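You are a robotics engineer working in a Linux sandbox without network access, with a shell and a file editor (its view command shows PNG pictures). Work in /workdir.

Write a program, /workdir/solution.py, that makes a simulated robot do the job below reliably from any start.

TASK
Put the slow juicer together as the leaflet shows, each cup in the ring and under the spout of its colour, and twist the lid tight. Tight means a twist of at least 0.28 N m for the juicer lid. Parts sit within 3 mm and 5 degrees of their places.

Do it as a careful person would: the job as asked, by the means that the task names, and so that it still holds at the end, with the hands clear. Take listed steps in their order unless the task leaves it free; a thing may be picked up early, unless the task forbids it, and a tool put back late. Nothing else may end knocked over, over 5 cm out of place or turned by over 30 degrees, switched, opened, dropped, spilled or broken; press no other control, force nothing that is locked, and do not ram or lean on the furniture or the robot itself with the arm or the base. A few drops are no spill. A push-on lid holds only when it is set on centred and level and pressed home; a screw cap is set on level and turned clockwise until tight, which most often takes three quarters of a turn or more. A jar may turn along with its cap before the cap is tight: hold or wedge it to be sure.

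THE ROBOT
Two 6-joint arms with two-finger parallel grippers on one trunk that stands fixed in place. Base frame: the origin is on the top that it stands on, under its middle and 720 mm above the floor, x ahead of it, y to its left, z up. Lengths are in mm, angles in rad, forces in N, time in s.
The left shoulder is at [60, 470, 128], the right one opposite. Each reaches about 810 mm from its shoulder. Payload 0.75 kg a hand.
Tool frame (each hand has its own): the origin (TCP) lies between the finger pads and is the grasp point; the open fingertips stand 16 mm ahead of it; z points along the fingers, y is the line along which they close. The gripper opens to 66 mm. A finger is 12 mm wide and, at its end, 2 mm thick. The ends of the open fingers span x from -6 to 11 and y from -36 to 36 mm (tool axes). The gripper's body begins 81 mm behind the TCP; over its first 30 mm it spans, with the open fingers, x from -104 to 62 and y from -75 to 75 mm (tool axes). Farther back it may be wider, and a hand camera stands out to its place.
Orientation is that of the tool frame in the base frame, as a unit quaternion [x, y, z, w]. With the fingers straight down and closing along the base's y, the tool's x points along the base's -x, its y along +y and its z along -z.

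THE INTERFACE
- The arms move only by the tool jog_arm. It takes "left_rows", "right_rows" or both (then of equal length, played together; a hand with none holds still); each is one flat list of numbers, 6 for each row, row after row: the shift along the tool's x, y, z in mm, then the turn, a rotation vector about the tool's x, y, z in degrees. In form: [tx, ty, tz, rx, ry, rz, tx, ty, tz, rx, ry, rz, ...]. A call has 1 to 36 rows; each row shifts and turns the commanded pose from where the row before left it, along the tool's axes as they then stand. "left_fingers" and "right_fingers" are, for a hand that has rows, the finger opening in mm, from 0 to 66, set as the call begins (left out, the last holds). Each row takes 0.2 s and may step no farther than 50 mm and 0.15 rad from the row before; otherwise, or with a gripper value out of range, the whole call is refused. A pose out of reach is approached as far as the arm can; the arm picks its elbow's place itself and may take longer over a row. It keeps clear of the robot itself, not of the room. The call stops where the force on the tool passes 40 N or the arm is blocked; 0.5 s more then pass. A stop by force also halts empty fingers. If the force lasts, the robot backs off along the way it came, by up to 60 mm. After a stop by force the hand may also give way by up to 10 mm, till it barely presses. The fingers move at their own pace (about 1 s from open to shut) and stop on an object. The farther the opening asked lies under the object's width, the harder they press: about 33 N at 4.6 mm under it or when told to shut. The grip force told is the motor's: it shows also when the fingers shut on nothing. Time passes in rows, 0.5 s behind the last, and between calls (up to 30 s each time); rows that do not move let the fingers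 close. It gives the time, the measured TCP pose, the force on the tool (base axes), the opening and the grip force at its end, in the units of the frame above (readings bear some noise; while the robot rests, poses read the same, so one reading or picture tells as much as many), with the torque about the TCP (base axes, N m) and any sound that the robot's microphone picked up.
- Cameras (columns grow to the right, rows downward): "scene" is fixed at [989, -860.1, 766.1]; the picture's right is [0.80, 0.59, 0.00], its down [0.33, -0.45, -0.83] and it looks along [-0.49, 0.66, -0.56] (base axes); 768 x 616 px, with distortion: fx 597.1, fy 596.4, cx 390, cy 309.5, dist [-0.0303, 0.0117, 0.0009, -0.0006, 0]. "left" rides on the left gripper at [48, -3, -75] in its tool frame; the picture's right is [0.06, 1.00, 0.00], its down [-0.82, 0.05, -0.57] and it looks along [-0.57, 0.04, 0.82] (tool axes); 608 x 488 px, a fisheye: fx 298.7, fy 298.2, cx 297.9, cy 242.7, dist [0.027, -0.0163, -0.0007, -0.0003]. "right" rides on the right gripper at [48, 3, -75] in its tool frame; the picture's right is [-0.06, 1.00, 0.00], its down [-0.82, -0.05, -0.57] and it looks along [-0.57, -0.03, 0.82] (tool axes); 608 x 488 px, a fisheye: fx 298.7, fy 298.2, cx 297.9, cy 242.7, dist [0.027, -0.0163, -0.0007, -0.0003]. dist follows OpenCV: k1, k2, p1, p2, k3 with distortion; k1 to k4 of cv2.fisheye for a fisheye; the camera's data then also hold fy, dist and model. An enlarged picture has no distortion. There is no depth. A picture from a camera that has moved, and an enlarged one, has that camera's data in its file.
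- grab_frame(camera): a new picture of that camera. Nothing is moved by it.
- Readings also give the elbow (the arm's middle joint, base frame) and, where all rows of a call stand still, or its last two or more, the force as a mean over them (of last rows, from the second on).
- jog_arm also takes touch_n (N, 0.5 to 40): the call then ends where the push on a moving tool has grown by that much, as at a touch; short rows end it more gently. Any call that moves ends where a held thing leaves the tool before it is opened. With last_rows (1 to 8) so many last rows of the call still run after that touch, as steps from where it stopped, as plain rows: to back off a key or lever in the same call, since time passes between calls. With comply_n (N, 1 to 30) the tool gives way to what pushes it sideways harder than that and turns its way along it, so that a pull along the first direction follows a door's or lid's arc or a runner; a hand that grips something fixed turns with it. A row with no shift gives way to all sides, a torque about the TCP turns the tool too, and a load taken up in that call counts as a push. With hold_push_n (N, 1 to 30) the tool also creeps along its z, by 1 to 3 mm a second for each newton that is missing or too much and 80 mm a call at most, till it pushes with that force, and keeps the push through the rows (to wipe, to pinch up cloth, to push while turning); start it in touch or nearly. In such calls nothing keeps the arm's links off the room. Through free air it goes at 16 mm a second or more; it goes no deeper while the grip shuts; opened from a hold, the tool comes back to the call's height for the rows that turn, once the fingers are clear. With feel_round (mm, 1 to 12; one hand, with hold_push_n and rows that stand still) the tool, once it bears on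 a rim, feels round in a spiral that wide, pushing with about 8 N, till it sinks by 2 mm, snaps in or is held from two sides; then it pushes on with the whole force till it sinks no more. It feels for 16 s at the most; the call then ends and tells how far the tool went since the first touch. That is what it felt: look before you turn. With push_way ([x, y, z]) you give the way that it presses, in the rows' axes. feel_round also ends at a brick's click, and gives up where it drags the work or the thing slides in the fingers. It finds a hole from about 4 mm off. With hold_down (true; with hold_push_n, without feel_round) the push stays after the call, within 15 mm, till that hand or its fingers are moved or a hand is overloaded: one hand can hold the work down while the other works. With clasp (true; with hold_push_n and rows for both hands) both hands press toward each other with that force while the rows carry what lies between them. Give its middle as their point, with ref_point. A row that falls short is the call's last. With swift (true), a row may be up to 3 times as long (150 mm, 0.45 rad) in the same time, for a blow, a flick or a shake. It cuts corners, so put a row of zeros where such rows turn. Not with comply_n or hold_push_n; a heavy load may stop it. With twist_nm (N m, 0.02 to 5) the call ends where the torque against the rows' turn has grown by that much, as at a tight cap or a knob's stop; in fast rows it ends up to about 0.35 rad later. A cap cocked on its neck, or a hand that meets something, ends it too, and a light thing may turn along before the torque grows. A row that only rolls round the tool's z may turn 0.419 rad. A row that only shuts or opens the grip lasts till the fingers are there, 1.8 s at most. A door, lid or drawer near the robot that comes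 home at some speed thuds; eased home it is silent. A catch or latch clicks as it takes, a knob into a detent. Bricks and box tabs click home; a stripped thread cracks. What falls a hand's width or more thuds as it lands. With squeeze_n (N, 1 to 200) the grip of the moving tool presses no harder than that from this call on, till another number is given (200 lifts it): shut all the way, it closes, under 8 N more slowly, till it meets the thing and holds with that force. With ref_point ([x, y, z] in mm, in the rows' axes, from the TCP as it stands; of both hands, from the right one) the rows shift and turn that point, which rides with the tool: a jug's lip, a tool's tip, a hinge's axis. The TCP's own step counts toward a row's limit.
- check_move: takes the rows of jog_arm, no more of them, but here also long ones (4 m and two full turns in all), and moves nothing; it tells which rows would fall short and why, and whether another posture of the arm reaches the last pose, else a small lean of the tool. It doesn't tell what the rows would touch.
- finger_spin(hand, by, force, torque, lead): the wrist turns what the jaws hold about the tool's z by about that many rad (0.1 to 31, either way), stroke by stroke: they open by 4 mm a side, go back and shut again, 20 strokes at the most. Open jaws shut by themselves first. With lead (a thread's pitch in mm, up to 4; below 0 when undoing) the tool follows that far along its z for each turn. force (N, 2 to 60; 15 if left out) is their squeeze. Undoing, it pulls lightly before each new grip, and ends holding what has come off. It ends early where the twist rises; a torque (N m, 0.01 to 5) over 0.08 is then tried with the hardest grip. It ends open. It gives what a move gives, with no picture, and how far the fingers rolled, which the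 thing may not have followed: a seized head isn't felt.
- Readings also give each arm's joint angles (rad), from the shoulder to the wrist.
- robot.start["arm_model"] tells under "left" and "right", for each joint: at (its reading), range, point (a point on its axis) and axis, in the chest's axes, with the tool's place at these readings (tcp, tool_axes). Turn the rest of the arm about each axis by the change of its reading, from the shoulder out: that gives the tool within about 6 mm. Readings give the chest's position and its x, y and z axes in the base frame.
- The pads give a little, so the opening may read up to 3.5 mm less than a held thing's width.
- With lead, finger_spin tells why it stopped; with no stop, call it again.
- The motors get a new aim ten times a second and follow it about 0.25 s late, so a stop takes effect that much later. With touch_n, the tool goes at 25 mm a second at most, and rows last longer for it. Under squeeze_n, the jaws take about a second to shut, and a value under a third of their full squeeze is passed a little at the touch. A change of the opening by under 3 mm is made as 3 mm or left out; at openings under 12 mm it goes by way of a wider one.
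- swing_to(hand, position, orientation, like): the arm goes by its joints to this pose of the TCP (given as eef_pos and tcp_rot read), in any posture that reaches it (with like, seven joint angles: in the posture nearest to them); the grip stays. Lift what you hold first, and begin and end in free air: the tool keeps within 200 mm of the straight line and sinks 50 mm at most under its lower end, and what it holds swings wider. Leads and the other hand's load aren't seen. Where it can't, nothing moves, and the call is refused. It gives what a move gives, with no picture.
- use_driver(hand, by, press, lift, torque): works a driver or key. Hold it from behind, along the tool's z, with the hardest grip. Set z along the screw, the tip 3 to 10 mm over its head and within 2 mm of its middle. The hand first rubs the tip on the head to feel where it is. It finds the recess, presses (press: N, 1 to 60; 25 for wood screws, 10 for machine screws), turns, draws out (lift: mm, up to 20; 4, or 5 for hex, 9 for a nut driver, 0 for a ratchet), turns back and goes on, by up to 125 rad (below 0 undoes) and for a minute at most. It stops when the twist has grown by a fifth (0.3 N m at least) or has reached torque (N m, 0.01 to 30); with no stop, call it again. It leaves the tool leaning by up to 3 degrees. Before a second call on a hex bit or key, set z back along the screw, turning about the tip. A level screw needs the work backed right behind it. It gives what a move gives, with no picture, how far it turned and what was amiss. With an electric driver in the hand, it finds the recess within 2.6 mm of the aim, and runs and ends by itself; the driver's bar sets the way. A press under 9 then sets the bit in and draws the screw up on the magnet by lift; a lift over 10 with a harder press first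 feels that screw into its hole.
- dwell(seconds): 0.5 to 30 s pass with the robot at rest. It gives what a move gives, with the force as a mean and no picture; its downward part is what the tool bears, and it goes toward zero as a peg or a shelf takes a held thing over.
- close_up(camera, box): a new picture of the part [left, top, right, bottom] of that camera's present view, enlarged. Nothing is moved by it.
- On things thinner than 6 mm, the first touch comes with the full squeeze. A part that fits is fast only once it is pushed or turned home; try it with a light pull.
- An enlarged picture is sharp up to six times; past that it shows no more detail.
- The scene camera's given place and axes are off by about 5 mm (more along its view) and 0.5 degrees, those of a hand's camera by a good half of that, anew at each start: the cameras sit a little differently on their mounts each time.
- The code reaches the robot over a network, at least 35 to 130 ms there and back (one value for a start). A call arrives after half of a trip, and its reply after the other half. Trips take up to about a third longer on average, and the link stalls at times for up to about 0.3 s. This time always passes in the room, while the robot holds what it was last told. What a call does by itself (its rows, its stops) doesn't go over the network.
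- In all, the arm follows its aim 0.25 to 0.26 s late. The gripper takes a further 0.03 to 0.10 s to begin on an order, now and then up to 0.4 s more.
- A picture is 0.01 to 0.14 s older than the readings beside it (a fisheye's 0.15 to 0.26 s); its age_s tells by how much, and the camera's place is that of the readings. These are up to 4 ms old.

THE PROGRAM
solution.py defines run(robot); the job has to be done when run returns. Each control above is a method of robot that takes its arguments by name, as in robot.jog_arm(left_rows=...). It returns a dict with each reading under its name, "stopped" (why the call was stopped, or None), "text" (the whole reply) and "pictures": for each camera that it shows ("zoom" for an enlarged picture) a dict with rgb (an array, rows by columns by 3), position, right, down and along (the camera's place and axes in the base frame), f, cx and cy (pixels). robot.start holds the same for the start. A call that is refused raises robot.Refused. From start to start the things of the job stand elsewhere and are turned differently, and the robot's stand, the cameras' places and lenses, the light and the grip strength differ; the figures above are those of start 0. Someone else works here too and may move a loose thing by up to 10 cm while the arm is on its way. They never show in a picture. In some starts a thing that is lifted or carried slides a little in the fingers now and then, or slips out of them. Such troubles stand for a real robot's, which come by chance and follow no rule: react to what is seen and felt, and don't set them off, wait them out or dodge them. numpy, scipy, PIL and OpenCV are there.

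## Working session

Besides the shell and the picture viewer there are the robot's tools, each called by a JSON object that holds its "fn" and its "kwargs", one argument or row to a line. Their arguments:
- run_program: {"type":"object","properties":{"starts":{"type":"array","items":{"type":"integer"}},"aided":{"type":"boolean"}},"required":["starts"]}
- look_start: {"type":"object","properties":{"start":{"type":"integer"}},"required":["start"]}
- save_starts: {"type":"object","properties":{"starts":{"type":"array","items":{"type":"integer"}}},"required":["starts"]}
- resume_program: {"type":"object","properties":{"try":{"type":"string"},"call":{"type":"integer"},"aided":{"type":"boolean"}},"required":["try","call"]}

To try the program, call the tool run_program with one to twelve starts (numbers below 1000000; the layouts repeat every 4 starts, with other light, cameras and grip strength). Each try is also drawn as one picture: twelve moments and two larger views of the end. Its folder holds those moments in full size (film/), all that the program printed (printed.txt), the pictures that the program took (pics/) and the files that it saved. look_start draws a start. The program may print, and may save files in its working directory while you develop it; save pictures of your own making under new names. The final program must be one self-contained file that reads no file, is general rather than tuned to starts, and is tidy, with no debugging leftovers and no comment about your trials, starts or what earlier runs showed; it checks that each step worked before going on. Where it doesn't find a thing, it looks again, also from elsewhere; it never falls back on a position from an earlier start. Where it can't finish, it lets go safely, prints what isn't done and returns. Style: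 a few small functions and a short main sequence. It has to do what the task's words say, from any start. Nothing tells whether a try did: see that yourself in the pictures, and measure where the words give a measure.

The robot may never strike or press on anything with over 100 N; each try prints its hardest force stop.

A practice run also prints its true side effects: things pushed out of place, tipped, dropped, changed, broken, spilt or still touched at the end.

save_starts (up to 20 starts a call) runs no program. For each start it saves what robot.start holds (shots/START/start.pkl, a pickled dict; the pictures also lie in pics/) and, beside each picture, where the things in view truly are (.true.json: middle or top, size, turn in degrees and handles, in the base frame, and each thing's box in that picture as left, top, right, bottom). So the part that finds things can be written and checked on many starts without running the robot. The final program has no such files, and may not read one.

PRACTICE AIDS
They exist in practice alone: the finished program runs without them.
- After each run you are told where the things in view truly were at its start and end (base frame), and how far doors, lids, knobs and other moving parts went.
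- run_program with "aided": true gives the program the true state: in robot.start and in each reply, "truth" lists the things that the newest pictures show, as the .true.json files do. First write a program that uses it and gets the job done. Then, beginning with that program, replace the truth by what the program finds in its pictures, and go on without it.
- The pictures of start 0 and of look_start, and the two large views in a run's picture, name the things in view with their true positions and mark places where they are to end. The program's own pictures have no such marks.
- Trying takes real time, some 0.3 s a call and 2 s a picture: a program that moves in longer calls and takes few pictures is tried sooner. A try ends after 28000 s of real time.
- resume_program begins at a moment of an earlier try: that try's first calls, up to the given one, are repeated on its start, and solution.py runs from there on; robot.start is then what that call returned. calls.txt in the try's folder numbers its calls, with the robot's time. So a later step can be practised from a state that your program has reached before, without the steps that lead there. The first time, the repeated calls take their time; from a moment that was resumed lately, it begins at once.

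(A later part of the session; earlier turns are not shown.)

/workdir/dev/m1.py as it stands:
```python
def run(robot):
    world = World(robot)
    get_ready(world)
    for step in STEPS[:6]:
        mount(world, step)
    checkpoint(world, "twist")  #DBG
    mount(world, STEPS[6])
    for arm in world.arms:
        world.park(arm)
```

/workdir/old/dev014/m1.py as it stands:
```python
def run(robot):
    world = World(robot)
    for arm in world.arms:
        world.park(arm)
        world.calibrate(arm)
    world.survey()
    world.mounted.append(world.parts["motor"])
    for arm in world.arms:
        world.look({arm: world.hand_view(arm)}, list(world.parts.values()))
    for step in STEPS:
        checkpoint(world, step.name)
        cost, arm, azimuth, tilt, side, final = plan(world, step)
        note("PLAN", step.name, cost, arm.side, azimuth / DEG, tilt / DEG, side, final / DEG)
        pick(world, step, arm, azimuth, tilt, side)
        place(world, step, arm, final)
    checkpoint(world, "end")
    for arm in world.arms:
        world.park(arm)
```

```bash
cd /workdir; ls; ls dev; wc -l dev/p*.py dev/m1.py dev/dbg.py; cat dev/build.sh
```

```text
__pycache__
dev
old
pics
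runs
shots
solution.py
start0
tmp
a_err.py
a_err2.py
a_j2.py
a_j3.py
a_j4.py
a_j5.py
a_j6.py
a_j7.py
a_j8.py
a_j9.py
a_joint.py
a_t.py
build.sh
dbg.py
fing.py
geo1.py
geo2.py
geo3.py
geo4.py
geo5.py
geo6.py
geo7.py
geo8.py
geo9.py
lib.py
m1.py
mont.py
p1_geo.py
p2_shape.py
p3_parts.py
p4_fit.py
p5_find.py
p6_arm.py
p7_world.py
p8_job.py
plot.py
replay011.py
t_find.py
t_hand.py
t_look.py
t_plan.py
v_look.py
x1.py
x2.py
x3.py
x4.py
x5.py
   73 dev/p1_geo.py
  105 dev/p2_shape.py
   90 dev/p3_parts.py
  203 dev/p4_fit.py
   70 dev/p5_find.py
  219 dev/p6_arm.py
  227 dev/p7_world.py
  299 dev/p8_job.py
   14 dev/plot.py
    9 dev/m1.py
   71 dev/dbg.py
 1380 total
#!/bin/bash
# build.sh MAIN [final]
cd /workdir/dev
if [ "$2" = final ]; then cat p[1-8]*.py $1 | grep -v '#DBG' > ../solution.py; else cat p[1-8]*.py $1 dbg.py > ../solution.py; fi
python3 -m py_compile ../solution.py && wc -l ../solution.py
```

```bash
cd /workdir; cat dev/p1*.py dev/p2*.py dev/p3*.py
```

```text
"""Assemble the slow juicer: cups, drum, strainer, auger, lid (twisted tight), pusher.

Lengths are in mm.  A pose is a 4 x 4 matrix; a part's origin is the middle of its foot, z up.
The arms' readings are too rough for the fits, so every grasp and placement is steered by
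fitting edge models of the parts to enlarged pictures of the scene camera and the hand cameras.
"""
from dataclasses import dataclass, replace
from itertools import product

import cv2
import numpy as np
from scipy.spatial import ConvexHull
from scipy.spatial.transform import Rotation

UP = np.array([0.0, 0.0, 1.0])
DEG = np.pi / 180


# ---------------------------------------------------------------- poses

def pose(p=(0, 0, 0), turn=(0, 0, 0)):
    T = np.eye(4)
    T[:3, :3] = Rotation.from_rotvec(turn).as_matrix()
    T[:3, 3] = p
    return T


def about(point, turn, shift=(0, 0, 0)):
    """The motion that turns about a point and then shifts."""
    return pose(np.add(point, shift), turn) @ pose(-np.asarray(point, float))


def apply(T, points):
    return np.asarray(points, float) @ T[:3, :3].T + T[:3, 3]


def inv(T):
    return np.linalg.inv(T)


def norm(v):
    return np.linalg.norm(v, axis=-1)


def unit(v):
    return v / np.maximum(norm(v)[..., None], 1e-9)


def rotvec(T):
    return Rotation.from_matrix(T[:3, :3]).as_rotvec()


def twist(T):
    """A small motion as six numbers: mm and degrees."""
    return np.r_[T[:3, 3], rotvec(T) / DEG]


def motion(numbers):
    return pose(numbers[:3], numbers[3:] * DEG)


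def heading(v):
    return np.arctan2(v[1], v[0])


def wrap(angle):
    return (angle + np.pi) % (2 * np.pi) - np.pi


def lean(T):
    return np.arccos(np.clip(T[2, 2], -1, 1))


# ---------------------------------------------------------------- shapes

class Shape:
    """Edges to look for (points, tangents, cone sides) and the solids that hide edges.

    `bulk` lists the (radius, height) of cylinders that enclose it, the widest first.  A shape is
    `handed` if its turn about z matters; `orange` and `grey` are spots of those colours.  The edge
    that has to fit into the part below lies at `fit_height`."""

    def __init__(self, *bulk, handed=False, fit_height=0):
        self.bulk, self.handed, self.fit_height = bulk, handed, fit_height
        self.radius, self.height = (bulk[0][0], bulk[-1][1]) if bulk else (0, 0)
        self.points, self.tangents = np.zeros((0, 3)), np.zeros((0, 3))
        self.sides, self.cones, self.hulls = [], [], []
        self.orange, self.grey = np.zeros((0, 3)), np.zeros((0, 3))

    def path(self, corners, spacing=3.0):
        corners = np.asarray(corners, float)
        run = np.r_[0, np.cumsum(norm(np.diff(corners, axis=0)))]
        count = max(int(run[-1] / spacing), 1)
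        at = (np.arange(count) + 0.5) * run[-1] / count
        leg = np.searchsorted(run, at) - 1
        along = unit(corners[leg + 1] - corners[leg])
        self.points = np.r_[self.points, corners[leg] + along * (at - run[leg])[:, None]]
        self.tangents = np.r_[self.tangents, along]
        return self

    def circles(self, *circles, x=0.0, span=(0, 360)):
        for r, z in circles:
            self.path(ring(r, z, x, 200, span), np.clip(r / 8, 1.5, 4))
        return self

    def walls(self, *profile):
        """Turned surfaces whose outline is an edge."""
        self.sides += [(*a, *b) for a, b in zip(profile, profile[1:])]
        return self

    def solid(self, *profile):
        """Turned surfaces that can't be seen through."""
        self.cones += [(*a, *b) for a, b in zip(profile, profile[1:])]
        return self

    def block(self, corners):
        self.hulls.append(ConvexHull(corners).equations)
        return self

    def edges(self, eye):
        """Edge points and their tangents, as seen from a point in the shape's frame."""
        points, tangents = [self.points], [self.tangents]
        for r0, z0, r1, z1 in self.sides:
            cos = (r0 + (r1 - r0) / (z1 - z0) * (eye[2] - z0)) / max(norm(eye[:2]), 1e-6)
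            if abs(cos) >= 1:
                continue
            count = max(int(abs(z1 - z0) / 2.5), 1)
            share = (np.arange(count)[:, None] + 0.5) / count
            for a in heading(eye) + np.array([1, -1]) * np.arccos(cos):
                low = np.array([r0 * np.cos(a), r0 * np.sin(a), z0])
                high = np.array([r1 * np.cos(a), r1 * np.sin(a), z1])
                points.append(low + share * (high - low))
                tangents.append(np.tile(unit(high - low), (count, 1)))
        return np.concatenate(points), np.concatenate(tangents)

    def hides(self, points, eye):
        """Which of the points lie behind the shape's solids (all in the shape's frame)."""
        far = norm(eye - points)
        ray = unit(eye - points)
        hidden = np.zeros(len(points), bool)
        with np.errstate(divide="ignore", invalid="ignore"):
            for r0, z0, r1, z1 in self.cones:
                if z0 == z1:
                    t = (z0 - points[:, 2]) / ray[:, 2]
                    r = norm(points[:, :2] + t[:, None] * ray[:, :2])
                    hidden |= (t > 1) & (t < far) & ((r - r0) * (r - r1) < 0)
                    continue
                slope = (r1 - r0) / (z1 - z0)
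                r, grow = r0 + slope * (points[:, 2] - z0), slope * ray[:, 2]
                a = (ray[:, :2] ** 2).sum(1) - grow ** 2
                b = (ray[:, :2] * points[:, :2]).sum(1) - r * grow
                root = np.sqrt(b * b - a * ((points[:, :2] ** 2).sum(1) - r * r))
                for t in ((-b - root) / a, (-b + root) / a):
                    z = points[:, 2] + t * ray[:, 2]
                    hidden |= (t > 1) & (t < far) & ((z - z0) * (z - z1) < 0)
            for faces in self.hulls:
                rate = ray @ faces[:, :3].T + 1e-12
                t = -(points @ faces[:, :3].T + faces[:, 3]) / rate
                enter = np.where(rate < 0, t, 1).max(1)
                leave = np.where(rate > 0, t, np.inf).min(1)
                hidden |= np.maximum(enter, 1) < np.minimum(leave, far)
        return hidden


class Body:
    def __init__(self, shape, T=None, name=""):
        self.shape, self.T, self.name = shape, T, name


def box(x, y, z):
    return np.array([(a, b, c) for a in x for b in y for c in z], float)


def ring(r, z, x=0.0, count=24, span=(0, 360)):
    a = np.linspace(*span, count) * DEG
    return np.c_[x + r * np.cos(a), r * np.sin(a), z + 0 * a]


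RING_X = 108.0          # the orange ring and spout lie along -x, the grey ones along +x
BOARD_Z = 8.0


def cup_shape(colour):
    shape = (Shape((29, 95)).circles((24.6, 0), (29, 95), (26.9, 95)).walls((25.6, 1), (29, 95))
             .solid((0, 0), (24.6, 0), (25.5, 1), (28.9, 95)))
    setattr(shape, colour, np.r_[ring(26.5, 25), ring(27.5, 50), ring(28.5, 75), ring(26, 85)])
    return shape


def drum_shape():
    shape = (Shape((62, 85), handed=True)
             .circles((60.5, 0), (61.9, 85), (58.9, 85), (14.8, 14), (10.4, 14), (16.2, 4.4))
             .walls((61.9, 3), (61.9, 85)).solid((16, 4), (16, 11), (14.6, 14), (10.4, 14)))
    for way in (1, -1):
        shape.block(box((62 * way, 103 * way), (-9.6, 9.6), (4, 18)))
        shape.path(box([103 * way], (-7.4, 7.4), (6.2, 15.8))[[0, 1, 3, 2, 0]], 2)
        for _, y, z in box([0], (-9.8, 9.8), (4, 18)):
            shape.path(box((62 * way, 103 * way), [y], [z]), 2)
    shape.grey = box(range(68, 100, 5), (-4, 4), [19])
    shape.orange = shape.grey * [-1, 1, 1]
    return shape


def strainer_shape():
    return (Shape((58, 75), fit_height=66)
            .circles((58, 75), (51, 75), (58, 66), (51, 66), (29.6, 0), (30, 8)).walls((30.5, 9), (52.3, 66))
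            .solid((17, 0), (29.6, 0), (30, 8), (52.2, 66), (58, 66), (58, 75), (51, 75), (51, 66)))


def auger_shape():
    return (Shape((41, 63), (9, 85)).circles((8.8, 84.3), (9, 63), (36.3, 59.9), (21, 0))
            .walls((9, 63), (9, 84)).walls((21, 0), (36.3, 59.9))
            .solid((0, 0), (21, 0), (36.3, 59.9), (9, 63), (9, 84.5), (0, 84.5)))


def lid_shape():
    return (Shape((66.5, 31), (25, 85))
            .circles((66.4, 0.2), (66.4, 12.2), (24.5, 84.9), (20.6, 84.9), (24.5, 30.2))
            .walls((24.5, 31), (24.5, 84)).walls((66.4, 0.5), (66.4, 12))
            .solid((66.3, 0.2), (66.3, 12.2)))


def pusher_shape():
    return (Shape((27, 58), (16, 84)).circles((19.4, 0.7), (27, 53.6), (26.8, 57.6), (15.5, 83.3), (15.9, 73.1))
            .walls((19.6, 2), (19.6, 53)).walls((11, 60), (11, 72)).walls((16, 74), (16, 82))
            .solid((0, 0), (19.4, 0.7), (19.5, 53.6), (27, 53.6), (26.8, 57.6), (11, 58), (11, 73.1),
                   (15.9, 73.1), (15.5, 83.3), (0, 83.3)))


def motor_shape():
    shape = (Shape((69, 134), (8, 173), handed=True).circles((66.1, 11.2), (68.5, 111.8), (67.8, 124.1))
             .walls((66.2, 12), (68.4, 111)).walls((6.8, 126), (6.8, 168))
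             .solid((66, 11.2), (68.3, 111.8), (67.7, 124), (0, 124)))
    for span in ((11.5, 168.5), (191.5, 348.5)):
        shape.circles((63.35, 133.7), (67.75, 133.7), span=span)
    for x in (-RING_X, RING_X):
        shape.circles((31.1, 17.1), (27.5, 17.1), x=x)
    corner = ring(50, 11.3, 92, 7, (0, 90)) + [0, 19, 0]
    half = np.r_[corner, corner[::-1] * [-1, 1, 1]]
    shape.path(np.r_[half, half * [-1, -1, 1], half[:1]], 5)
    shape.orange, shape.grey = ring(29.3, 17, -RING_X), ring(29.3, 17, RING_X)
    return shape


def finger_edges(width):
    """The fingers' outline as their own camera sees it (tool frame)."""
    shape, y = Shape(), width / 2
    for side in ([1, 1, 1], [1, -1, 1]):
        shape.path(np.array([(9.1, y - 0.25, 16), (-0.5, y - 0.25, 16), (-19.4, y + 4.8, -40)]) * side, 1.2)
        shape.path(np.array([(9.1, y + 1.4, 16), (17.2, y + 16.7, -22)]) * side, 1.2)
    return shape


def gripper_blocks(width):
    """Corners of convex blocks that make up a gripper (tool frame); the fingers come first."""
    y = width / 2
    finger = np.r_[box((-2, 10), (y, y + 2), [16]), box((-15, 18), (y + 2, y + 18), [-22]),
                   box((-26, 24), (y + 4, y + 38), [-48]), box((-30, 28), (y + 4, y + 42), [-81])]
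    return [finger, finger * [1, -1, 1], box((-30, 35), (-75, 75), (-111, -81)),
            box((-104, -30), (-25, 25), (-125, -81)), box((35, 62), (-20, 20), (-111, -90)),
            box((-35, 35), (-40, 40), (-230, -111))]


SHAPES = {"motor": motor_shape(), "strainer": strainer_shape(), "lid": lid_shape(),
          "drum": drum_shape(), "juice cup": cup_shape("orange"), "pulp cup": cup_shape("grey"),
          "pusher": pusher_shape(), "auger": auger_shape()}
```

```bash
cd /workdir; cat dev/p4*.py dev/p5*.py
```

```text
# ---------------------------------------------------------------- pictures and model fitting

class View:
    """A picture with its camera's lens and pose (x right, y down, z along)."""

    def __init__(self, picture):
        self.T = np.eye(4)
        axes = np.column_stack([picture[k] for k in ("right", "down", "along")])
        self.T[:3, :3] = Rotation.from_matrix(axes).as_matrix()
        self.T[:3, 3] = picture["position"]
        self.focal = np.array([picture["f"], picture.get("fy", picture["f"])])
        self.middle = np.array([picture["cx"], picture["cy"]])
        self.model, self.dist = picture.get("model"), picture.get("dist")
        self.rgb = np.asarray(picture["rgb"])
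        self.size = np.array(self.rgb.shape[1::-1])
        self.tone = np.log(self.rgb.astype(np.float32) + 40)      # brings out dark edges
        self.blurs, self.maps = {}, {}

    def project(self, points):
        p = (np.asarray(points, float) - self.T[:3, 3]) @ self.T[:3, :3]
        if self.model == "fisheye":
            off = np.arctan2(norm(p[..., :2]), p[..., 2])
            bent = np.minimum(off, 1.5) ** 2
            flat = unit(p[..., :2]) * (off * np.polyval([*self.dist[::-1], 1], bent))[..., None]
            return self.middle + self.focal * flat
        flat = p[..., :2] / np.maximum(p[..., 2:], 1e-3)
        if self.dist is not None:
            k1, k2, p1, p2, k3 = self.dist
            x, y = flat[..., 0], flat[..., 1]
            rr = np.minimum(x * x + y * y, 2)
            skew = np.stack([2 * p1 * x * y + p2 * (rr + 2 * x * x),
                             p1 * (rr + 2 * y * y) + 2 * p2 * x * y], -1)
            flat = flat * np.polyval([k3, k2, k1, 1], rr)[..., None] + skew
        return self.middle + self.focal * flat

    def shows(self, pixels, margin=4):
        inside = ((pixels > margin) & (pixels < self.size - 1 - margin)).all(-1)
        if self.model == "fisheye":
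            inside &= norm((pixels - self.middle) / self.focal) < 1.08
        return inside

    def sample(self, pixels, blur):
        """Blurred tones at an array (a, b, 2) of pixels."""
        level = 2 ** (round(2 * np.log2(blur)) / 2)
        if level not in self.blurs:
            self.blurs[level] = cv2.GaussianBlur(self.tone, (0, 0), level)
        return cv2.remap(self.blurs[level], pixels.astype(np.float32), None, cv2.INTER_LINEAR,
                         borderMode=cv2.BORDER_REPLICATE)

    def edge_strength(self, pixels, normals, grain):
        """How clear an edge with these normals lies within `grain` pixels of the pixels."""
        scale = 2 ** (round(2 * np.log2(max(grain, 1))) / 2)
        if scale not in self.maps:
            small = cv2.resize(self.tone, None, None, 1 / scale, 1 / scale, cv2.INTER_AREA)
            du, dv = (cv2.Sobel(cv2.GaussianBlur(small, (0, 0), 0.7), -1, *order) / 6
                      for order in ((1, 0), (0, 1)))
            rises = [norm(du * np.cos(a) + dv * np.sin(a)) for a in np.arange(8, dtype="f") * np.pi / 8]
            maps = [np.maximum(rise - rises[k - 4], 0) for k, rise in enumerate(rises)]
            maps = [m / (m + 0.08) for m in maps]
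            maps = [(m + cv2.dilate(m, np.ones((3, 3)))) / 2 - cv2.GaussianBlur(m, (0, 0), 4) for m in maps]
            self.maps[scale] = np.pad(maps, ((0, 0), (1, 1), (1, 1)))
        maps = self.maps[scale]
        way = np.rint(heading(normals.T) * 8 / np.pi).astype(int) % 8
        cells = np.clip((pixels + 0.5) / scale + 1, 0, np.array(maps.shape[:0:-1]) - 1).astype(int)
        return maps[way, cells[..., 1], cells[..., 0]]


def visible_edges(view, body, others):
    """The body's edge points that the view shows: places, pixels and normals in the picture."""
    eye = view.T[:3, 3]
    points, tangents = body.shape.edges(apply(inv(body.T), eye))
    points, tangents = apply(body.T, points), tangents @ body.T[:3, :3].T
    keep = view.shows(view.project(points))
    for other in others:
        if keep.any():
            back = inv(other.T)
            keep[keep] = ~other.shape.hides(apply(back, points[keep]), apply(back, eye))
    points, tangents = points[keep], tangents[keep]
    pixels = view.project(points)
    along = unit(view.project(points + 0.1 * tangents) - pixels)
    return points, pixels, along[:, ::-1] * [1, -1]


class Freedom:
    """Views and bodies that may move as one: by `shift` mm, and by `turn` degrees about a pivot."""

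    def __init__(self, members, pivot, shift, turn):
        self.members, self.pivot = members, np.array(pivot, float)
        self.spread = np.r_[np.ones(3) * shift, np.ones(3) * turn * DEG]
        self.moved = np.zeros(6)

    def flow(self, view, body, points, lens):
        """How the body's points move in the picture, for each of the six ways to move."""
        sign = (body in self.members) - (view in self.members)
        turning = np.cross((points - self.pivot)[:, None], lens)
        return sign * np.concatenate([lens, turning], 2) * self.spread

    def move(self, amount):
        step = amount * self.spread
        for member in self.members:
            member.T = about(self.pivot, step[3:], step[:3]) @ member.T
        self.pivot, self.moved = self.pivot + step[:3], self.moved + amount


class Sighting:
    """A body's edges in a view; `zoom` is in pixels per mm, `flow` in pixels per freedom."""

    def __init__(self, view, body, others, freedoms):
        self.view, self.body = view, body
        points, self.pixels, self.normals = visible_edges(view, body, others)
        lens = np.stack([(view.project(points + 0.1 * axis) - self.pixels) / 0.1 for axis in np.eye(3)], 2)
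        self.count = len(points)
        self.zoom = np.median(norm(lens)) if self.count else 0
        self.flow = np.concatenate([f.flow(view, body, points, lens) for f in freedoms], 2)

    def crossings(self, step):
        """Place (in steps) and strength of the picture's edges across each of the model's points."""
        ticks = np.arange(-9, 10)
        across = self.pixels[:, None] + self.normals[:, None] * step * ticks[:, None]
        along = (self.normals[:, ::-1] * [1, -1])[:, None] * max(step, 1.5)
        tone = sum(self.view.sample(across + k * along, max(0.7 * step, 0.7)) for k in (-1, 0, 1)) / 3
        rise = norm(tone[:, 2:] - tone[:, :-2]) * max(1, 1 / step)
        rise /= rise + 0.08
        low, mid, high = rise[:, :-2], rise[:, 1:-1], rise[:, 2:]
        top = (mid > low) & (mid >= high) & (mid > 0.2)
        return ticks[2:-2] + top * 0.5 * (high - low) / np.maximum(2 * mid - low - high, 1e-6), top * mid

    def match(self):
        """The share of the model's points that lie on an edge; nan if it is out of sight."""
        if self.count < 12:
            return np.nan
        place, strength = self.crossings(max(self.zoom / 8, 0.5))
        return np.mean((strength * (abs(place) < 2)).max(1) > 0.25)


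def search(sightings, moved, grain, rng):
    """The best of many random moves, drawn ever closer round the best ones so far."""
    picks = [rng.permutation(s.count)[:int(5 * s.count ** 0.5)] for s in sightings]
    flow = np.concatenate([s.flow[pick] / s.zoom / grain for s, pick in zip(sightings, picks)])
    cover = np.linalg.inv(np.eye(len(moved)) + np.einsum("nia,nib->ab", flow, flow) / len(flow) / 150)
    best = 0 * moved
    for draws in (3000, 1000, 700, 700, 700):
        tries = best + rng.standard_normal((draws, len(best))) @ np.linalg.cholesky(cover).T
        tries[0] = best
        score = sum(s.view.edge_strength(s.pixels[pick] + np.tensordot(tries, s.flow[pick], (1, 2)),
                                         s.normals[pick], grain * s.zoom).sum(1)
                    for s, pick in zip(sightings, picks))
        elite = tries[np.argsort(0.002 * ((tries + moved) ** 2).sum(1) - score / len(flow))[:25]]
        best = elite[0]
        cover = 0.6 * (elite - best).T @ (elite - best) / len(elite) + 0.1 * cover
    return best


def settle(sightings, moved, grain):
    """Least squares on the edges near the model's, in a window that narrows."""
    steps = [max(grain * s.zoom, 0.5) for s in sightings]
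    place, strength = map(np.concatenate, zip(*(s.crossings(step) for s, step in zip(sightings, steps))))
    slopes = np.concatenate([np.einsum("ni,nia->na", s.normals, s.flow) / step
                             for s, step in zip(sightings, steps)])
    amount = 0 * moved
    for width in (2, 2, 1.5, 1.5, 1.2, 1.2):
        miss = place - (slopes @ amount)[:, None]
        share = strength ** 2 * np.exp(-0.5 * (miss / width) ** 2)
        share /= (share.sum(1, keepdims=True) + 0.1) * (3 * width) ** 2
        matrix = np.eye(len(amount)) + slopes.T @ (slopes * share.sum(1, keepdims=True))
        amount = amount + np.linalg.solve(matrix, slopes.T @ (share * miss).sum(1) - moved - amount)
    return amount


def fit(views, bodies, others, freedoms, reach, tries=1):
    """Move the freedoms till the bodies' edges lie on the pictures', from up to `reach` mm off.

    `others` only hide edges.  Returns each body's match in each view."""
    def sight(everything=False):
        found = [Sighting(view, body, bodies + others, freedoms) for view in views for body in bodies]
        return [s for s in found if everything or s.count > 2 and s.flow.any()]

    def move(method, *details):
        sightings = sight()
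        if sightings:
            amount = method(sightings, np.concatenate([f.moved for f in freedoms]), *details)
            for freedom, part in zip(freedoms, amount.reshape(-1, 6)):
                freedom.move(part)

    movers = freedoms + [member for f in freedoms for member in f.members]
    start, results = [dict(vars(thing)) for thing in movers], []
    for seed in range(tries):
        for thing, state in zip(movers, start):
            vars(thing).update(state)
        for grain in reach / 16 / 2 ** np.arange(6):
            if grain > 0.3:
                move(search, grain, np.random.default_rng(seed))
            if grain > 0.15:
                move(settle, 0.8 * grain)
        for _ in range(2):
            move(settle, 0.125)
        score = sum(np.nan_to_num(s.match() - 0.4) * s.count ** 0.5 for s in sight())
        results.append((score, [dict(vars(thing)) for thing in movers]))
    for thing, state in zip(movers, max(results, key=lambda result: result[0])[1]):
        vars(thing).update(state)
    return np.reshape([s.match() for s in sight(True)], (len(views), len(bodies)))


# ---------------------------------------------------------------- searching a picture for a part

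def edge_maps(view, blur):
    """Edge strength across each of 8 directions, less what all directions have in common."""
    tone = cv2.GaussianBlur(np.log(view.rgb.astype(np.float32) + 40), (0, 0), blur)
    du, dv = (cv2.Sobel(tone, -1, *order) * blur / 4 for order in ((1, 0), (0, 1)))
    rises = [norm(du * np.cos(a) + dv * np.sin(a)) for a in np.arange(8, dtype="f") * np.pi / 8]
    maps = [np.maximum(rise - rises[k - 4], 0) for k, rise in enumerate(rises)]
    maps = [m / (m + 0.08) for m in maps]
    return np.array([cv2.dilate(m, np.ones((2 * round(blur) + 1,) * 2)) -
                     cv2.GaussianBlur(m, (0, 0), 6 * blur) for m in maps])


def lookup(view, table, points, *lead):
    """The entries of a picture-shaped table at the points' pixels; 0 outside the picture."""
    pixels = view.project(points)
    u, v = np.moveaxis(np.clip(np.rint(pixels), 0, view.size - 1).astype(int), -1, 0)
    return table[(*lead, v, u)] * view.shows(pixels, 1)


def colour_score(view, body, shifts, others=()):
    """How well the body's orange and grey spots agree with the picture (-1 to 1), per shift."""
    red, blue = view.rgb[..., 0].astype(float), view.rgb[..., 2].astype(float)
    warmth = np.clip(((red - blue) / (red + blue + 20) - 0.22) * 5, -1, 1)
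    spots = apply(body.T, np.r_[body.shape.orange, body.shape.grey])
    signs = np.r_[np.ones(len(body.shape.orange)), -np.ones(len(body.shape.grey))]
    for other in [body, *others]:
        back = inv(other.T)
        signs *= ~other.shape.hides(apply(back, spots), apply(back, view.T[:3, 3]))
    return lookup(view, warmth, spots + shifts[:, None]) @ signs / max(abs(signs).sum(), 1)


def scores(view, maps, body, shifts):
    """How well the body's edges match the picture when it is shifted by each of the shifts."""
    points, _, normals = visible_edges(view, body, [body])
    if len(points) < 20:
        return np.zeros(len(shifts))
    some = slice(None, None, len(points) // 150 + 1)
    bins = np.rint(np.arctan2(normals[some, 1], normals[some, 0]) * 8 / np.pi).astype(int) % 8
    return lookup(view, maps, points[some] + shifts[:, None], bins).mean(1)


def candidates(view, name, area, z, count):
    """The likeliest upright poses of a part with its foot at height z in ((x0, x1), (y0, y1))."""
    shape = SHAPES[name]
    middle = np.r_[np.mean(area, axis=1), z]
    pixel = norm(middle - view.T[:3, 3]) / view.focal[0]
    maps = edge_maps(view, max(0.7, 1.1 / pixel))
    tile = box(np.arange(-39, 40, 3), np.arange(-39, 40, 3), [0])
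    fine = box(np.arange(-3, 4, 1.5), np.arange(-3, 4, 1.5), [0])
    centres = box(*(np.arange(low + 39, high + 40, 81) for low, high in area), [z])
    places = (centres[:, None] + tile).reshape(-1, 3)
    rough = np.concatenate([scores(view, maps, Body(shape, pose(c)), tile) for c in centres])
    found = []
    for _ in range(3 * count):
        place = places[rough.argmax()]
        rough[norm(places - place) < 12] = -1
        options = []
        for yaw in np.arange(0, 360, 5 if shape.handed else 360) * DEG:
            body = Body(shape, pose(place, yaw * UP))
            score = scores(view, maps, body, fine)
            options.append((score.max(), pose(place + fine[score.argmax()], yaw * UP)))
        score, T = max(options, key=lambda option: option[0])
        tints = [(colour_score(view, Body(shape, turned), np.zeros((1, 3)))[0], turned)
                 for turned in (T, T @ pose(turn=np.pi * UP))]
        tint, T = max(tints, key=lambda option: option[0])
        found.append((score + 0.1 * tint, T))
    return [T for _, T in sorted(found, key=lambda option: -option[0])[:count]]
```

```bash
cd /workdir; cat dev/p6*.py dev/p7*.py
```

```text
# ---------------------------------------------------------------- arms

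PAD = np.array([3.0, 0.0, 4.0])                                 # middle of the pads, in the tool frame
PLAY = np.array([0.004, 0.012, 0.008, 0.001, 0.001, 0.001])     # how far friction holds each joint back


class Trouble(Exception):
    """A step did not work out."""


def tool_pose(point, azimuth, tilt):
    """Pads at a point and closing level; the fingers lean from straight down towards `azimuth`."""
    return pose(point, azimuth * UP) @ pose(turn=(0, np.pi - tilt, 0)) @ pose(-PAD)


def raised(T, height):
    return pose(height * UP) @ T


def distance(a, b):
    """How far apart two poses are; a degree counts as 5 mm."""
    return max(norm(b[:3, 3] - a[:3, 3]), norm(rotvec(inv(a) @ b)) / DEG * 5)


def eased(count):
    share = np.arange(1, count + 1) / count
    return 0.4 * share + 0.3 * (1 - np.cos(np.pi * share))


def straight(a, b, pace):
    """Poses from a to b, about `pace` mm apart."""
    turn, shift = rotvec(b @ inv(a)), b[:3, 3] - a[:3, 3]
    return [about(a[:3, 3], s * turn, s * shift) @ a for s in eased(int(distance(a, b) / pace) + 1)]


class Arm:
    """One arm.  `aim` is the commanded pose, `read` the pose that the motors tell, and `tool` the
    true pose as far as the pictures have shown it."""

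    def __init__(self, robot, side):
        self.robot, self.side = robot, side
        model = robot.start["arm_model"][side]
        shoulder, elbow, wrist = np.array(model["point"])[[1, 3, 5]]
        self.shoulder = shoulder + robot.start["chest position"]
        self.upper, self.fore = norm(elbow - shoulder), norm(wrist - elbow)
        self.hand = norm(model["tcp"] - wrist)
        ahead = (elbow - shoulder)[:2] @ unit((wrist - shoulder)[:2])
        self.crook = np.arctan2(ahead, (elbow - shoulder)[2]) - model["at"][1]
        self.limits = np.delete(model["range"], 2, axis=0)
        self.held, self.in_hand, self.slack = None, None, np.zeros(6)
        self.matrix, self.pull, self.rest = np.eye(18), np.zeros(18), np.eye(4)
        self.take(robot.start)
        self.aim, self.seen = self.read.copy(), np.eye(4)
        self.mount = self.camera = inv(self.read) @ View(robot.start["pictures"][side]).T

    def take(self, reply):
        self.width = reply[self.side + "_width"]
        self.force = np.array(reply[self.side + "_contact_force"])  #DBG
        self.torque = np.array(reply[self.side + "_ft_torque"])
        turn = Rotation.from_quat(reply[self.side + "_tcp_rot"]).as_rotvec()
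        self.stand_at(pose(reply[self.side + "_eef_pos"], turn))

    def stand_at(self, read):
        self.read, self.tool = read, read @ self.error(read)
        if self.held:
            self.held.T = self.tool @ self.in_hand

    def flaws(self, T):
        """How the tool would be off at T by a usual error of each joint, its base and its mount."""
        q = self.joints(T)
        moved = [self.forward(q + turn) for turn in np.diag([0.02, 0.02, 0.02, 0.03, 0.03, 0.05])]
        moved += [motion(numbers) @ T for numbers in np.diag([6, 6, 3, 0.3, 0.3, 0.3])]
        moved += [T @ motion(numbers) for numbers in np.diag([2, 2, 2, 1, 1, 1])]
        return np.column_stack([twist(inv(self.forward(q)) @ other) for other in moved])

    def error(self, T):
        """Where the tool is expected to be, seen from the pose T that the motors tell."""
        return motion(self.flaws(T) @ np.linalg.solve(self.matrix, self.pull)) @ self.rest

    def learn(self, tool):
        """Take in the true pose of the tool, as pictures have shown it."""
        weight = min(distance(self.seen, self.read) / 150, 1) / np.array([2, 2, 2, 0.5, 0.5, 0.5]) ** 2
        flaws, error = self.flaws(self.read), inv(self.read) @ tool
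        self.matrix = self.matrix + flaws.T * weight @ flaws
        self.pull = self.pull + flaws.T * weight @ twist(error)
        self.rest = self.rest @ inv(self.error(self.read)) @ error
        self.tool, self.seen = tool, self.read

    @property
    def doubt(self):
        """By how many mm `tool` may be off: it grows with the way gone since the last look."""
        return min(0.5 + 0.025 * distance(self.seen, self.read), 6)

    def forward(self, q):
        waist = Rotation.from_rotvec(q[0] * UP)
        fore = waist * Rotation.from_rotvec((0, q[1] + q[2], 0))
        hand = fore * Rotation.from_euler("ZYZ", q[3:])
        upper = waist * Rotation.from_rotvec((0, q[1] + self.crook, 0))
        reach = upper.apply(self.upper * UP) + fore.apply(self.fore * UP) + hand.apply(self.hand * UP)
        return pose(self.shoulder + reach, hand.as_rotvec())

    def wrist(self, T):
        return T[:3, 3] - self.hand * T[:3, 2] - self.shoulder

    def joints(self, T):
        """Joint angles for a tool pose; the wrist always bends the same way, so it never flips."""
        wrist = self.wrist(T)
        span = min(norm(wrist), self.upper + self.fore - 0.01)
        rise, bend = (np.arccos(np.clip((a * a + span * span - b * b) / (2 * a * span), -1, 1))
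                      for a, b in ((self.upper, self.fore), (self.fore, self.upper)))
        line = np.arctan2(norm(wrist[:2]), wrist[2])
        R = Rotation.from_euler("ZY", (heading(wrist), line + bend)).as_matrix().T @ T[:3, :3]
        return np.array([heading(wrist), line - rise - self.crook, rise + bend + self.crook,
                         heading(R[:, 2]), lean(R), np.arctan2(R[2, 1], -R[2, 0])])

    def strain(self, T):
        """How awkward a tool pose is: 0 if easy, 1 or more at the edge of the reach."""
        q = self.joints(T)
        stretch = (norm(self.wrist(T)) - self.upper - self.fore + 70) / 45
        margin = np.minimum(q - self.limits[:, 0], self.limits[:, 1] - q).min()
        return max(0, stretch) ** 2 + max(0, 1.6 - margin / 0.3) ** 2 + max(0, 2 - q[4] / 0.25) ** 2

    def reaches(self, T):
        q = self.joints(T)
        return (norm(self.wrist(T)) < self.upper + self.fore - 2
                and (q > self.limits[:, 0]).all() and (q < self.limits[:, 1]).all())

    def slack_after(self, aims):
        """On which side of its play (-1 to 1) each joint is driven after these commanded poses."""
        slack = self.slack
        for turn in np.diff([self.joints(T) for T in [self.aim, *aims]], axis=0):
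            slack = np.clip(slack + turn / PLAY, -1, 1)
        return slack

    def play(self, aims, fingers=None, may_stop=False, **options):
        """Run through commanded poses; returns why the arm stopped early, if it may."""
        if not all(map(self.reaches, aims)):
            raise Trouble(f"a place is out of the {self.side} arm's reach")
        if fingers is not None:
            options[self.side + "_fingers"] = float(fingers)
        for first in range(0, len(aims), 36):
            poses = [self.aim, *aims[first:first + 36]]
            rows = np.ravel([twist(inv(a) @ b) for a, b in zip(poses, poses[1:])])
            reply = self.robot.jog_arm(**{self.side + "_rows": rows.round(4).tolist()}, **options)
            self.take(reply)
            self.slack = self.slack_after(poses) * (not reply["stopped"])
            self.aim = self.read.copy() if reply["stopped"] else poses[-1]
            if reply["stopped"] and not may_stop:
                raise Trouble(reply["stopped"])
            if reply["stopped"]:
                return reply["stopped"]
        return None

    def grip(self, width, **options):
        self.play([self.aim] * 2, width, **options)

    def sweep(self, a, b, pace):
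        """Poses from a to b with all joints turning evenly."""
        first = self.joints(a)
        turn = self.joints(b) - first
        coarse = [self.forward(first + s * turn) for s in np.linspace(0, 1, 9)]
        count = 8 * max(distance(p, q) for p, q in zip(coarse, coarse[1:])) / pace
        return [self.forward(first + s * turn) for s in eased(int(count) + 1)]

    def follow(self, path, **options):
        """Run through true poses of the tool, aiming off for the known errors, sag and friction."""
        q = self.joints(self.read)
        lag, slack, aims = self.joints(self.aim) - q - self.slack * PLAY, self.slack, []
        errors = [self.error(self.read), self.error(path[-1])]
        for share, T in zip(np.arange(1, len(path) + 1) / len(path), path):
            before = q
            q = self.joints(T @ inv(errors[0] @ motion(share * twist(inv(errors[0]) @ errors[1]))))
            slack = np.clip(slack + (q - before) / 0.002, -1, 1)
            aims.append(self.forward(q + lag + slack * PLAY))
        if not all(map(self.reaches, path)):
            raise Trouble(f"a place is out of the {self.side} arm's reach")
        return self.play(aims, **options)

    def miss(self, T, goal, leeway):
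        """By how many leeways a tool pose is off, where it matters: at the held part or the pads."""
        point = apply(self.in_hand, self.held.shape.fit_height * UP) if self.held else PAD
        return np.r_[apply(T, point) - apply(goal, point), rotvec(T @ inv(goal)) / DEG] / leeway

    def steer(self, goal, leeway, pace=4):
        """One short move towards a true pose.  The big joints jerk, above all when they turn back,
        so each is left alone if the others can do the job within the leeway."""
        q, error = self.joints(self.read), self.error(goal)

        def miss(turn):
            return self.miss(self.forward(q + turn) @ error, goal, leeway)

        slopes = np.column_stack([miss(turn) - miss(0) for turn in np.eye(6) * 1e-4]) / 1e-4
        options = []
        for big in product((0, 1), repeat=3):
            used, turn = np.r_[big, 1, 1, 1], np.zeros(6)
            for _ in range(2):
                turn -= np.linalg.solve((slopes * used).T @ (slopes * used) + 400 * np.eye(6),
                                        (slopes * used).T @ miss(turn))
            cross = used * (np.sign(turn) - self.slack) * PLAY
            jerk = norm(slopes.T) * (0.0015 * used + 0.2 * abs(cross))
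            options.append((norm(miss(turn)) ** 2 + norm(jerk) ** 2, turn, cross))
        _, turn, cross = min(options, key=lambda option: option[0])
        start, count = self.joints(self.aim), int(distance(self.tool, goal) / pace) + 1
        self.play([self.forward(start + cross + share * turn) for share in np.arange(1, count + 1) / count])
        note("      steer", turn * 1e3, cross[:3] * 1e3, self.miss(self.tool, goal, 1), self.force)  #DBG

    def is_at(self, goal, leeway):
        miss = self.miss(self.tool, goal, leeway)
        return max(norm(miss[:2]), abs(miss[2]), norm(miss[3:]) / 2) < 1

    def go(self, goal, leeway, pace=6):
        """Go straight to a true pose and steer till the tool is there, within the leeway."""
        if distance(self.tool, goal) > 20:
            self.follow(straight(self.tool, goal, pace))
        for _ in range(5):
            if not self.is_at(goal, leeway):
                self.steer(goal, leeway)


# ---------------------------------------------------------------- keeping track of the room

WORK_AREA = ((230, 730), (-640, 640))
GOOD = 0.6                                                      # a match that bears a fit out


def outline(body):
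    """Points that enclose a part."""
    rings = [ring(r, z) for r, top in body.shape.bulk for z in (0, top)]
    return apply(body.T, np.concatenate([*rings, body.shape.points[::6]]))


def hand_points(width):
    """Points all over a gripper (tool frame)."""
    return np.concatenate([((block[:, None] + block) / 2)[np.triu_indices(len(block))][::3]
                           for block in gripper_blocks(width)] + gripper_blocks(width))


def best(matches, axis=None):
    """The best of the matches, leaving out what was not in sight."""
    return np.fmax.reduce(matches, axis=axis)


class World:
    """The arms, the parts and the scene camera, in one frame that the pictures keep true.

    Where a camera is to be named, an arm stands for its hand's camera and None for the scene's."""

    def __init__(self, robot):
        self.robot, self.parts, self.stack = robot, {}, []
        self.arms = [Arm(robot, side) for side in ("left", "right")]
        self.lenses = {arm: View(robot.start["pictures"][arm.side]) for arm in self.arms}
        self.scene = self.lenses[None] = View(robot.start["pictures"]["scene"])

    def other(self, arm):
        return self.arms[arm is self.arms[0]]

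    def view(self, arm, points=None):
        """A new picture: all that a camera sees, or the points enlarged."""
        name, lens = arm.side if arm else "scene", self.lenses[arm]
        if points is None:
            view = View(self.robot.grab_frame(camera=name)["pictures"][name])
        else:
            lens.T = arm.tool @ arm.camera if arm else lens.T
            pixels = lens.project(points)
            low, high = pixels.min(0), pixels.max(0)
            spare = 15 * lens.focal[0] / norm(points.mean(0) - lens.T[:3, 3])
            half = lens.size * np.clip((((high - low) / 2 + spare) / lens.size).max(), 1 / 12, 0.499)
            middle = np.clip((low + high) / 2, half, lens.size - half)
            corners = [int(value) for value in (*(middle - half), *(middle + half))]
            view = View(self.robot.close_up(camera=name, box=corners)["pictures"]["zoom"])
        if arm:
            arm.stand_at(view.T @ inv(arm.mount))
        view.T = arm.tool @ arm.camera if arm else lens.T
        return view

    def gripper(self, arm):
        shape = Shape()
        for corners in gripper_blocks(arm.width):
            shape.block(corners)
        return Body(shape, arm.tool)

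    def besides(self, *bodies):
        return [part for part in self.parts.values() if part not in bodies]

    def hiding(self, *bodies):
        """Everything that may hide the bodies."""
        return self.besides(*bodies) + [self.gripper(arm) for arm in self.arms]

    def calibrate(self, arm):
        """Learn where the hand's camera sits, from the open fingers in its picture."""
        view = self.view(arm)
        fingers = Body(finger_edges(arm.width), arm.tool)
        free = Freedom([view], view.T[:3, 3], 3.5, 0.2)
        match = fit([view], [fingers], [], [free], 14, 2)[0, 0]
        note("mount", arm.side, match, free.moved * free.spread)  #DBG
        if match > GOOD:
            arm.camera = inv(fingers.T) @ view.T

    def look(self, views, bodies, loose=()):
        """Fit the hands' poses to the views (a dict by camera), and with them those of the `loose`
        groups: (members, pivot, mm, degrees).  Tells whether the first body was borne out; if not,
        nothing is changed."""
        hands = {arm: self.gripper(arm) for arm in self.arms}
        others, pictures = self.besides(*bodies) + list(hands.values()), list(views.values())
        riders = {arm: [views[arm], hands[arm], *filter(None, [arm.held])] for arm in views if arm}
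        before = {thing: thing.T for thing in [*pictures, *bodies, *others]}
        for wide in (1, 2):
            rides = [Freedom(members, apply(arm.tool, -40 * UP), wide * arm.doubt, wide * arm.doubt / 3)
                     for arm, members in riders.items()]
            for ride in rides:
                if ride.spread[0] > 1.2:
                    fit(pictures, bodies, others, [ride], min(7 * ride.spread[0], 60), 2 * wide - 1)
            if wide > 1 and loose:
                members, pivot, shift, turn = loose[0]
                fit(pictures, bodies, others, [Freedom(members, pivot, 4 * shift, 4 * turn)], 35, 3)
            freedoms = [Freedom(*group) for group in loose]
            match = fit(pictures, bodies, others, rides + freedoms, 7)
            good = best(match[:, 0]) > GOOD and not (best(match, 1) < GOOD - 0.1).any()
            show(self, views, bodies, others, match, rides, freedoms, good)  #DBG
            if good:
                for arm in riders:
                    arm.learn(hands[arm].T)
                    arm.in_hand = inv(arm.tool) @ arm.held.T if arm.held else None
                return True
            for thing, T in before.items():
                thing.T = T
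        return False

    def take_bearings(self, arm):
        """Learn where a hand is from all the parts that its camera sees."""
        view, parts = self.view(arm), self.besides(self.other(arm).held)
        parts.sort(key=lambda part: -len(visible_edges(view, part, self.hiding())[0]))
        return self.look({arm: view}, parts)

    def confirm(self, name, T, arm=None):
        """Fit a part near an upright pose in an enlarged picture; returns match, body and view."""
        body = Body(SHAPES[name], T, name)
        view, others = self.view(arm, outline(body)), self.hiding(self.parts.get(name))
        free = Freedom([body], T[:3, 3], (5, 5, 6), (0, 0, 3 * body.shape.handed))
        match = np.nan_to_num(fit([view], [body], others, [free], 12)[0, 0])
        wrong_colour = colour_score(view, body, np.zeros((1, 3)), others)[0] < -0.1
        show(self, {arm: view}, [body], others, np.array([[match]]), [], [], not wrong_colour)  #DBG
        return 0 if wrong_colour else match, body, view

    def search_for(self, name, view, arm=None):
        """The part and its enlarged picture, from the best place in a view that bears it out."""
        found = (GOOD - 0.05, None, None)
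        for T in candidates(view, name, WORK_AREA, floor(name), 6):
            if all(norm((T - other.T)[:2, 3]) > SHAPES[name].radius + other.shape.radius - 15
                   for other in self.besides(self.parts.get(name))):
                found = max(found, self.confirm(name, T, arm), key=lambda option: option[0])
            if found[0] > GOOD + 0.08:
                break
        return found[1:]

    def survey(self):
        """Find the parts; their known sizes and heights then set the scene camera right."""
        whole, views = self.view(None), []
        for name in SHAPES:
            part, view = self.search_for(name, whole)
            if part:
                self.parts[name] = part
                views.append(view)
        parts = list(self.parts.values())
        if len(parts) < 3:
            raise Trouble("the parts were not found")
        rise = np.median([floor(part.name) - part.T[2, 3] for part in parts])
        for thing in [self.scene, *views, *parts]:
            thing.T = raised(thing.T, rise)
        for part in parts:
            part.T = grounded(part, self.scene)
        freedoms = [Freedom([part], part.T[:3, 3], (3, 3, 0), (0, 0, part.shape.handed)) for part in parts]
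        freedoms.append(Freedom([self.scene, *views], self.scene.T[:3, 3], 5, 0.5))
        fit(views, parts, self.hiding(*parts), freedoms, 2)

    def find(self, name):
        """Look for a part all over the table: from the scene camera, then from each hand."""
        for arm in self.arms:
            if not arm.held:
                self.park(arm)
        part, view = self.search_for(name, self.view(None))
        for offset in ((0, 0, 0), (60, 0, 90), (-20, -150, 60)):
            for arm in self.arms:
                if not part and not arm.held:
                    self.park(arm, offset)
                    self.take_bearings(arm)
                    part, view = self.search_for(name, self.view(arm), arm)
        if not part:
            raise Trouble(f"the {name} was not found")
        self.parts.setdefault(name, part).T = grounded(part, view)

    def review(self, name):
        """See that a standing part is still where it was; if not, find it again."""
        part = self.parts.get(name)
        match, seen, view = self.confirm(name, part.T) if part else (0, None, None)
        if match < GOOD:
            self.find(name)
        elif distance(part.T, grounded(seen, view)) > 6:
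            part.T = grounded(seen, view)

    def clearance(self, points, ignore=()):
        """The least gap between the points and the table, the parts and the leaflet's stand."""
        x, y, z = points.T
        gaps = [z - BOARD_Z, np.maximum(abs(y) - 240, np.maximum(z - 270, (x + 0.7 * z - 300) / 1.2))]
        for part in self.besides(*ignore):
            p = apply(inv(part.T), points)
            gaps += [np.maximum(norm(p[:, :2]) - r, p[:, 2] - top) for r, top in part.shape.bulk]
        return np.min(gaps)

    def travel(self, arm, goal):
        """Take a hand to a pose, rising first as far as it has to to pass over everything."""
        points, routes = hand_points(arm.width), []
        if arm.held:
            points = np.r_[points, apply(inv(arm.tool), outline(arm.held))]
        if distance(arm.tool, goal) < 25:
            return
        for level in np.arange(0, 200, 20) + min(arm.tool[2, 3], goal[2, 3]):
            a, b = (raised(T, max(0, level - T[2, 3])) for T in (arm.tool, goal))
            if arm.strain(a) < 9 and arm.strain(b) < 2.5 or not routes:
                gap = min(self.clearance(apply(T, points), [arm.held]) for T in [a, *arm.sweep(a, b, 30)])
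                routes.append((min(gap, 28), -level, a, b))
                if gap >= 28:
                    break
        gap, _, a, b = max(routes, key=lambda route: route[:2])
        note("travel", arm.side, "gap", gap, "up", a[2, 3] - arm.tool[2, 3], b[2, 3] - goal[2, 3], "q", arm.joints(goal), arm.strain(goal))  #DBG
        pace, near = 18 if arm.held else 28, arm.forward(0.25 * arm.joints(a) + 0.75 * arm.joints(b))
        arm.follow(straight(arm.tool, a, pace) + arm.sweep(a, near, pace))
        arm.follow(arm.sweep(arm.tool, b, pace) + straight(b, goal, pace))
        note("  arrived", arm.miss(arm.tool, goal, 1))  #DBG

    def park(self, arm, offset=(0, 0, 0)):
        """Put a hand out of the way, looking at the table; the offset's y counts outwards."""
        shift = np.array([250, 0, 200]) + np.multiply(offset, [1, np.sign(arm.shoulder[1]), 1])
        self.travel(arm, tool_pose(arm.shoulder + shift, heading(shift), 10 * DEG))


def floor(name):
    return 0 if name == "motor" else BOARD_Z


def grounded(part, view):
    """The part's pose, moved along the view's ray till it stands on its floor."""
    ray = part.T[:3, 3] - view.T[:3, 3]
    return pose(ray * (floor(part.name) - part.T[2, 3]) / ray[2]) @ part.T
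```

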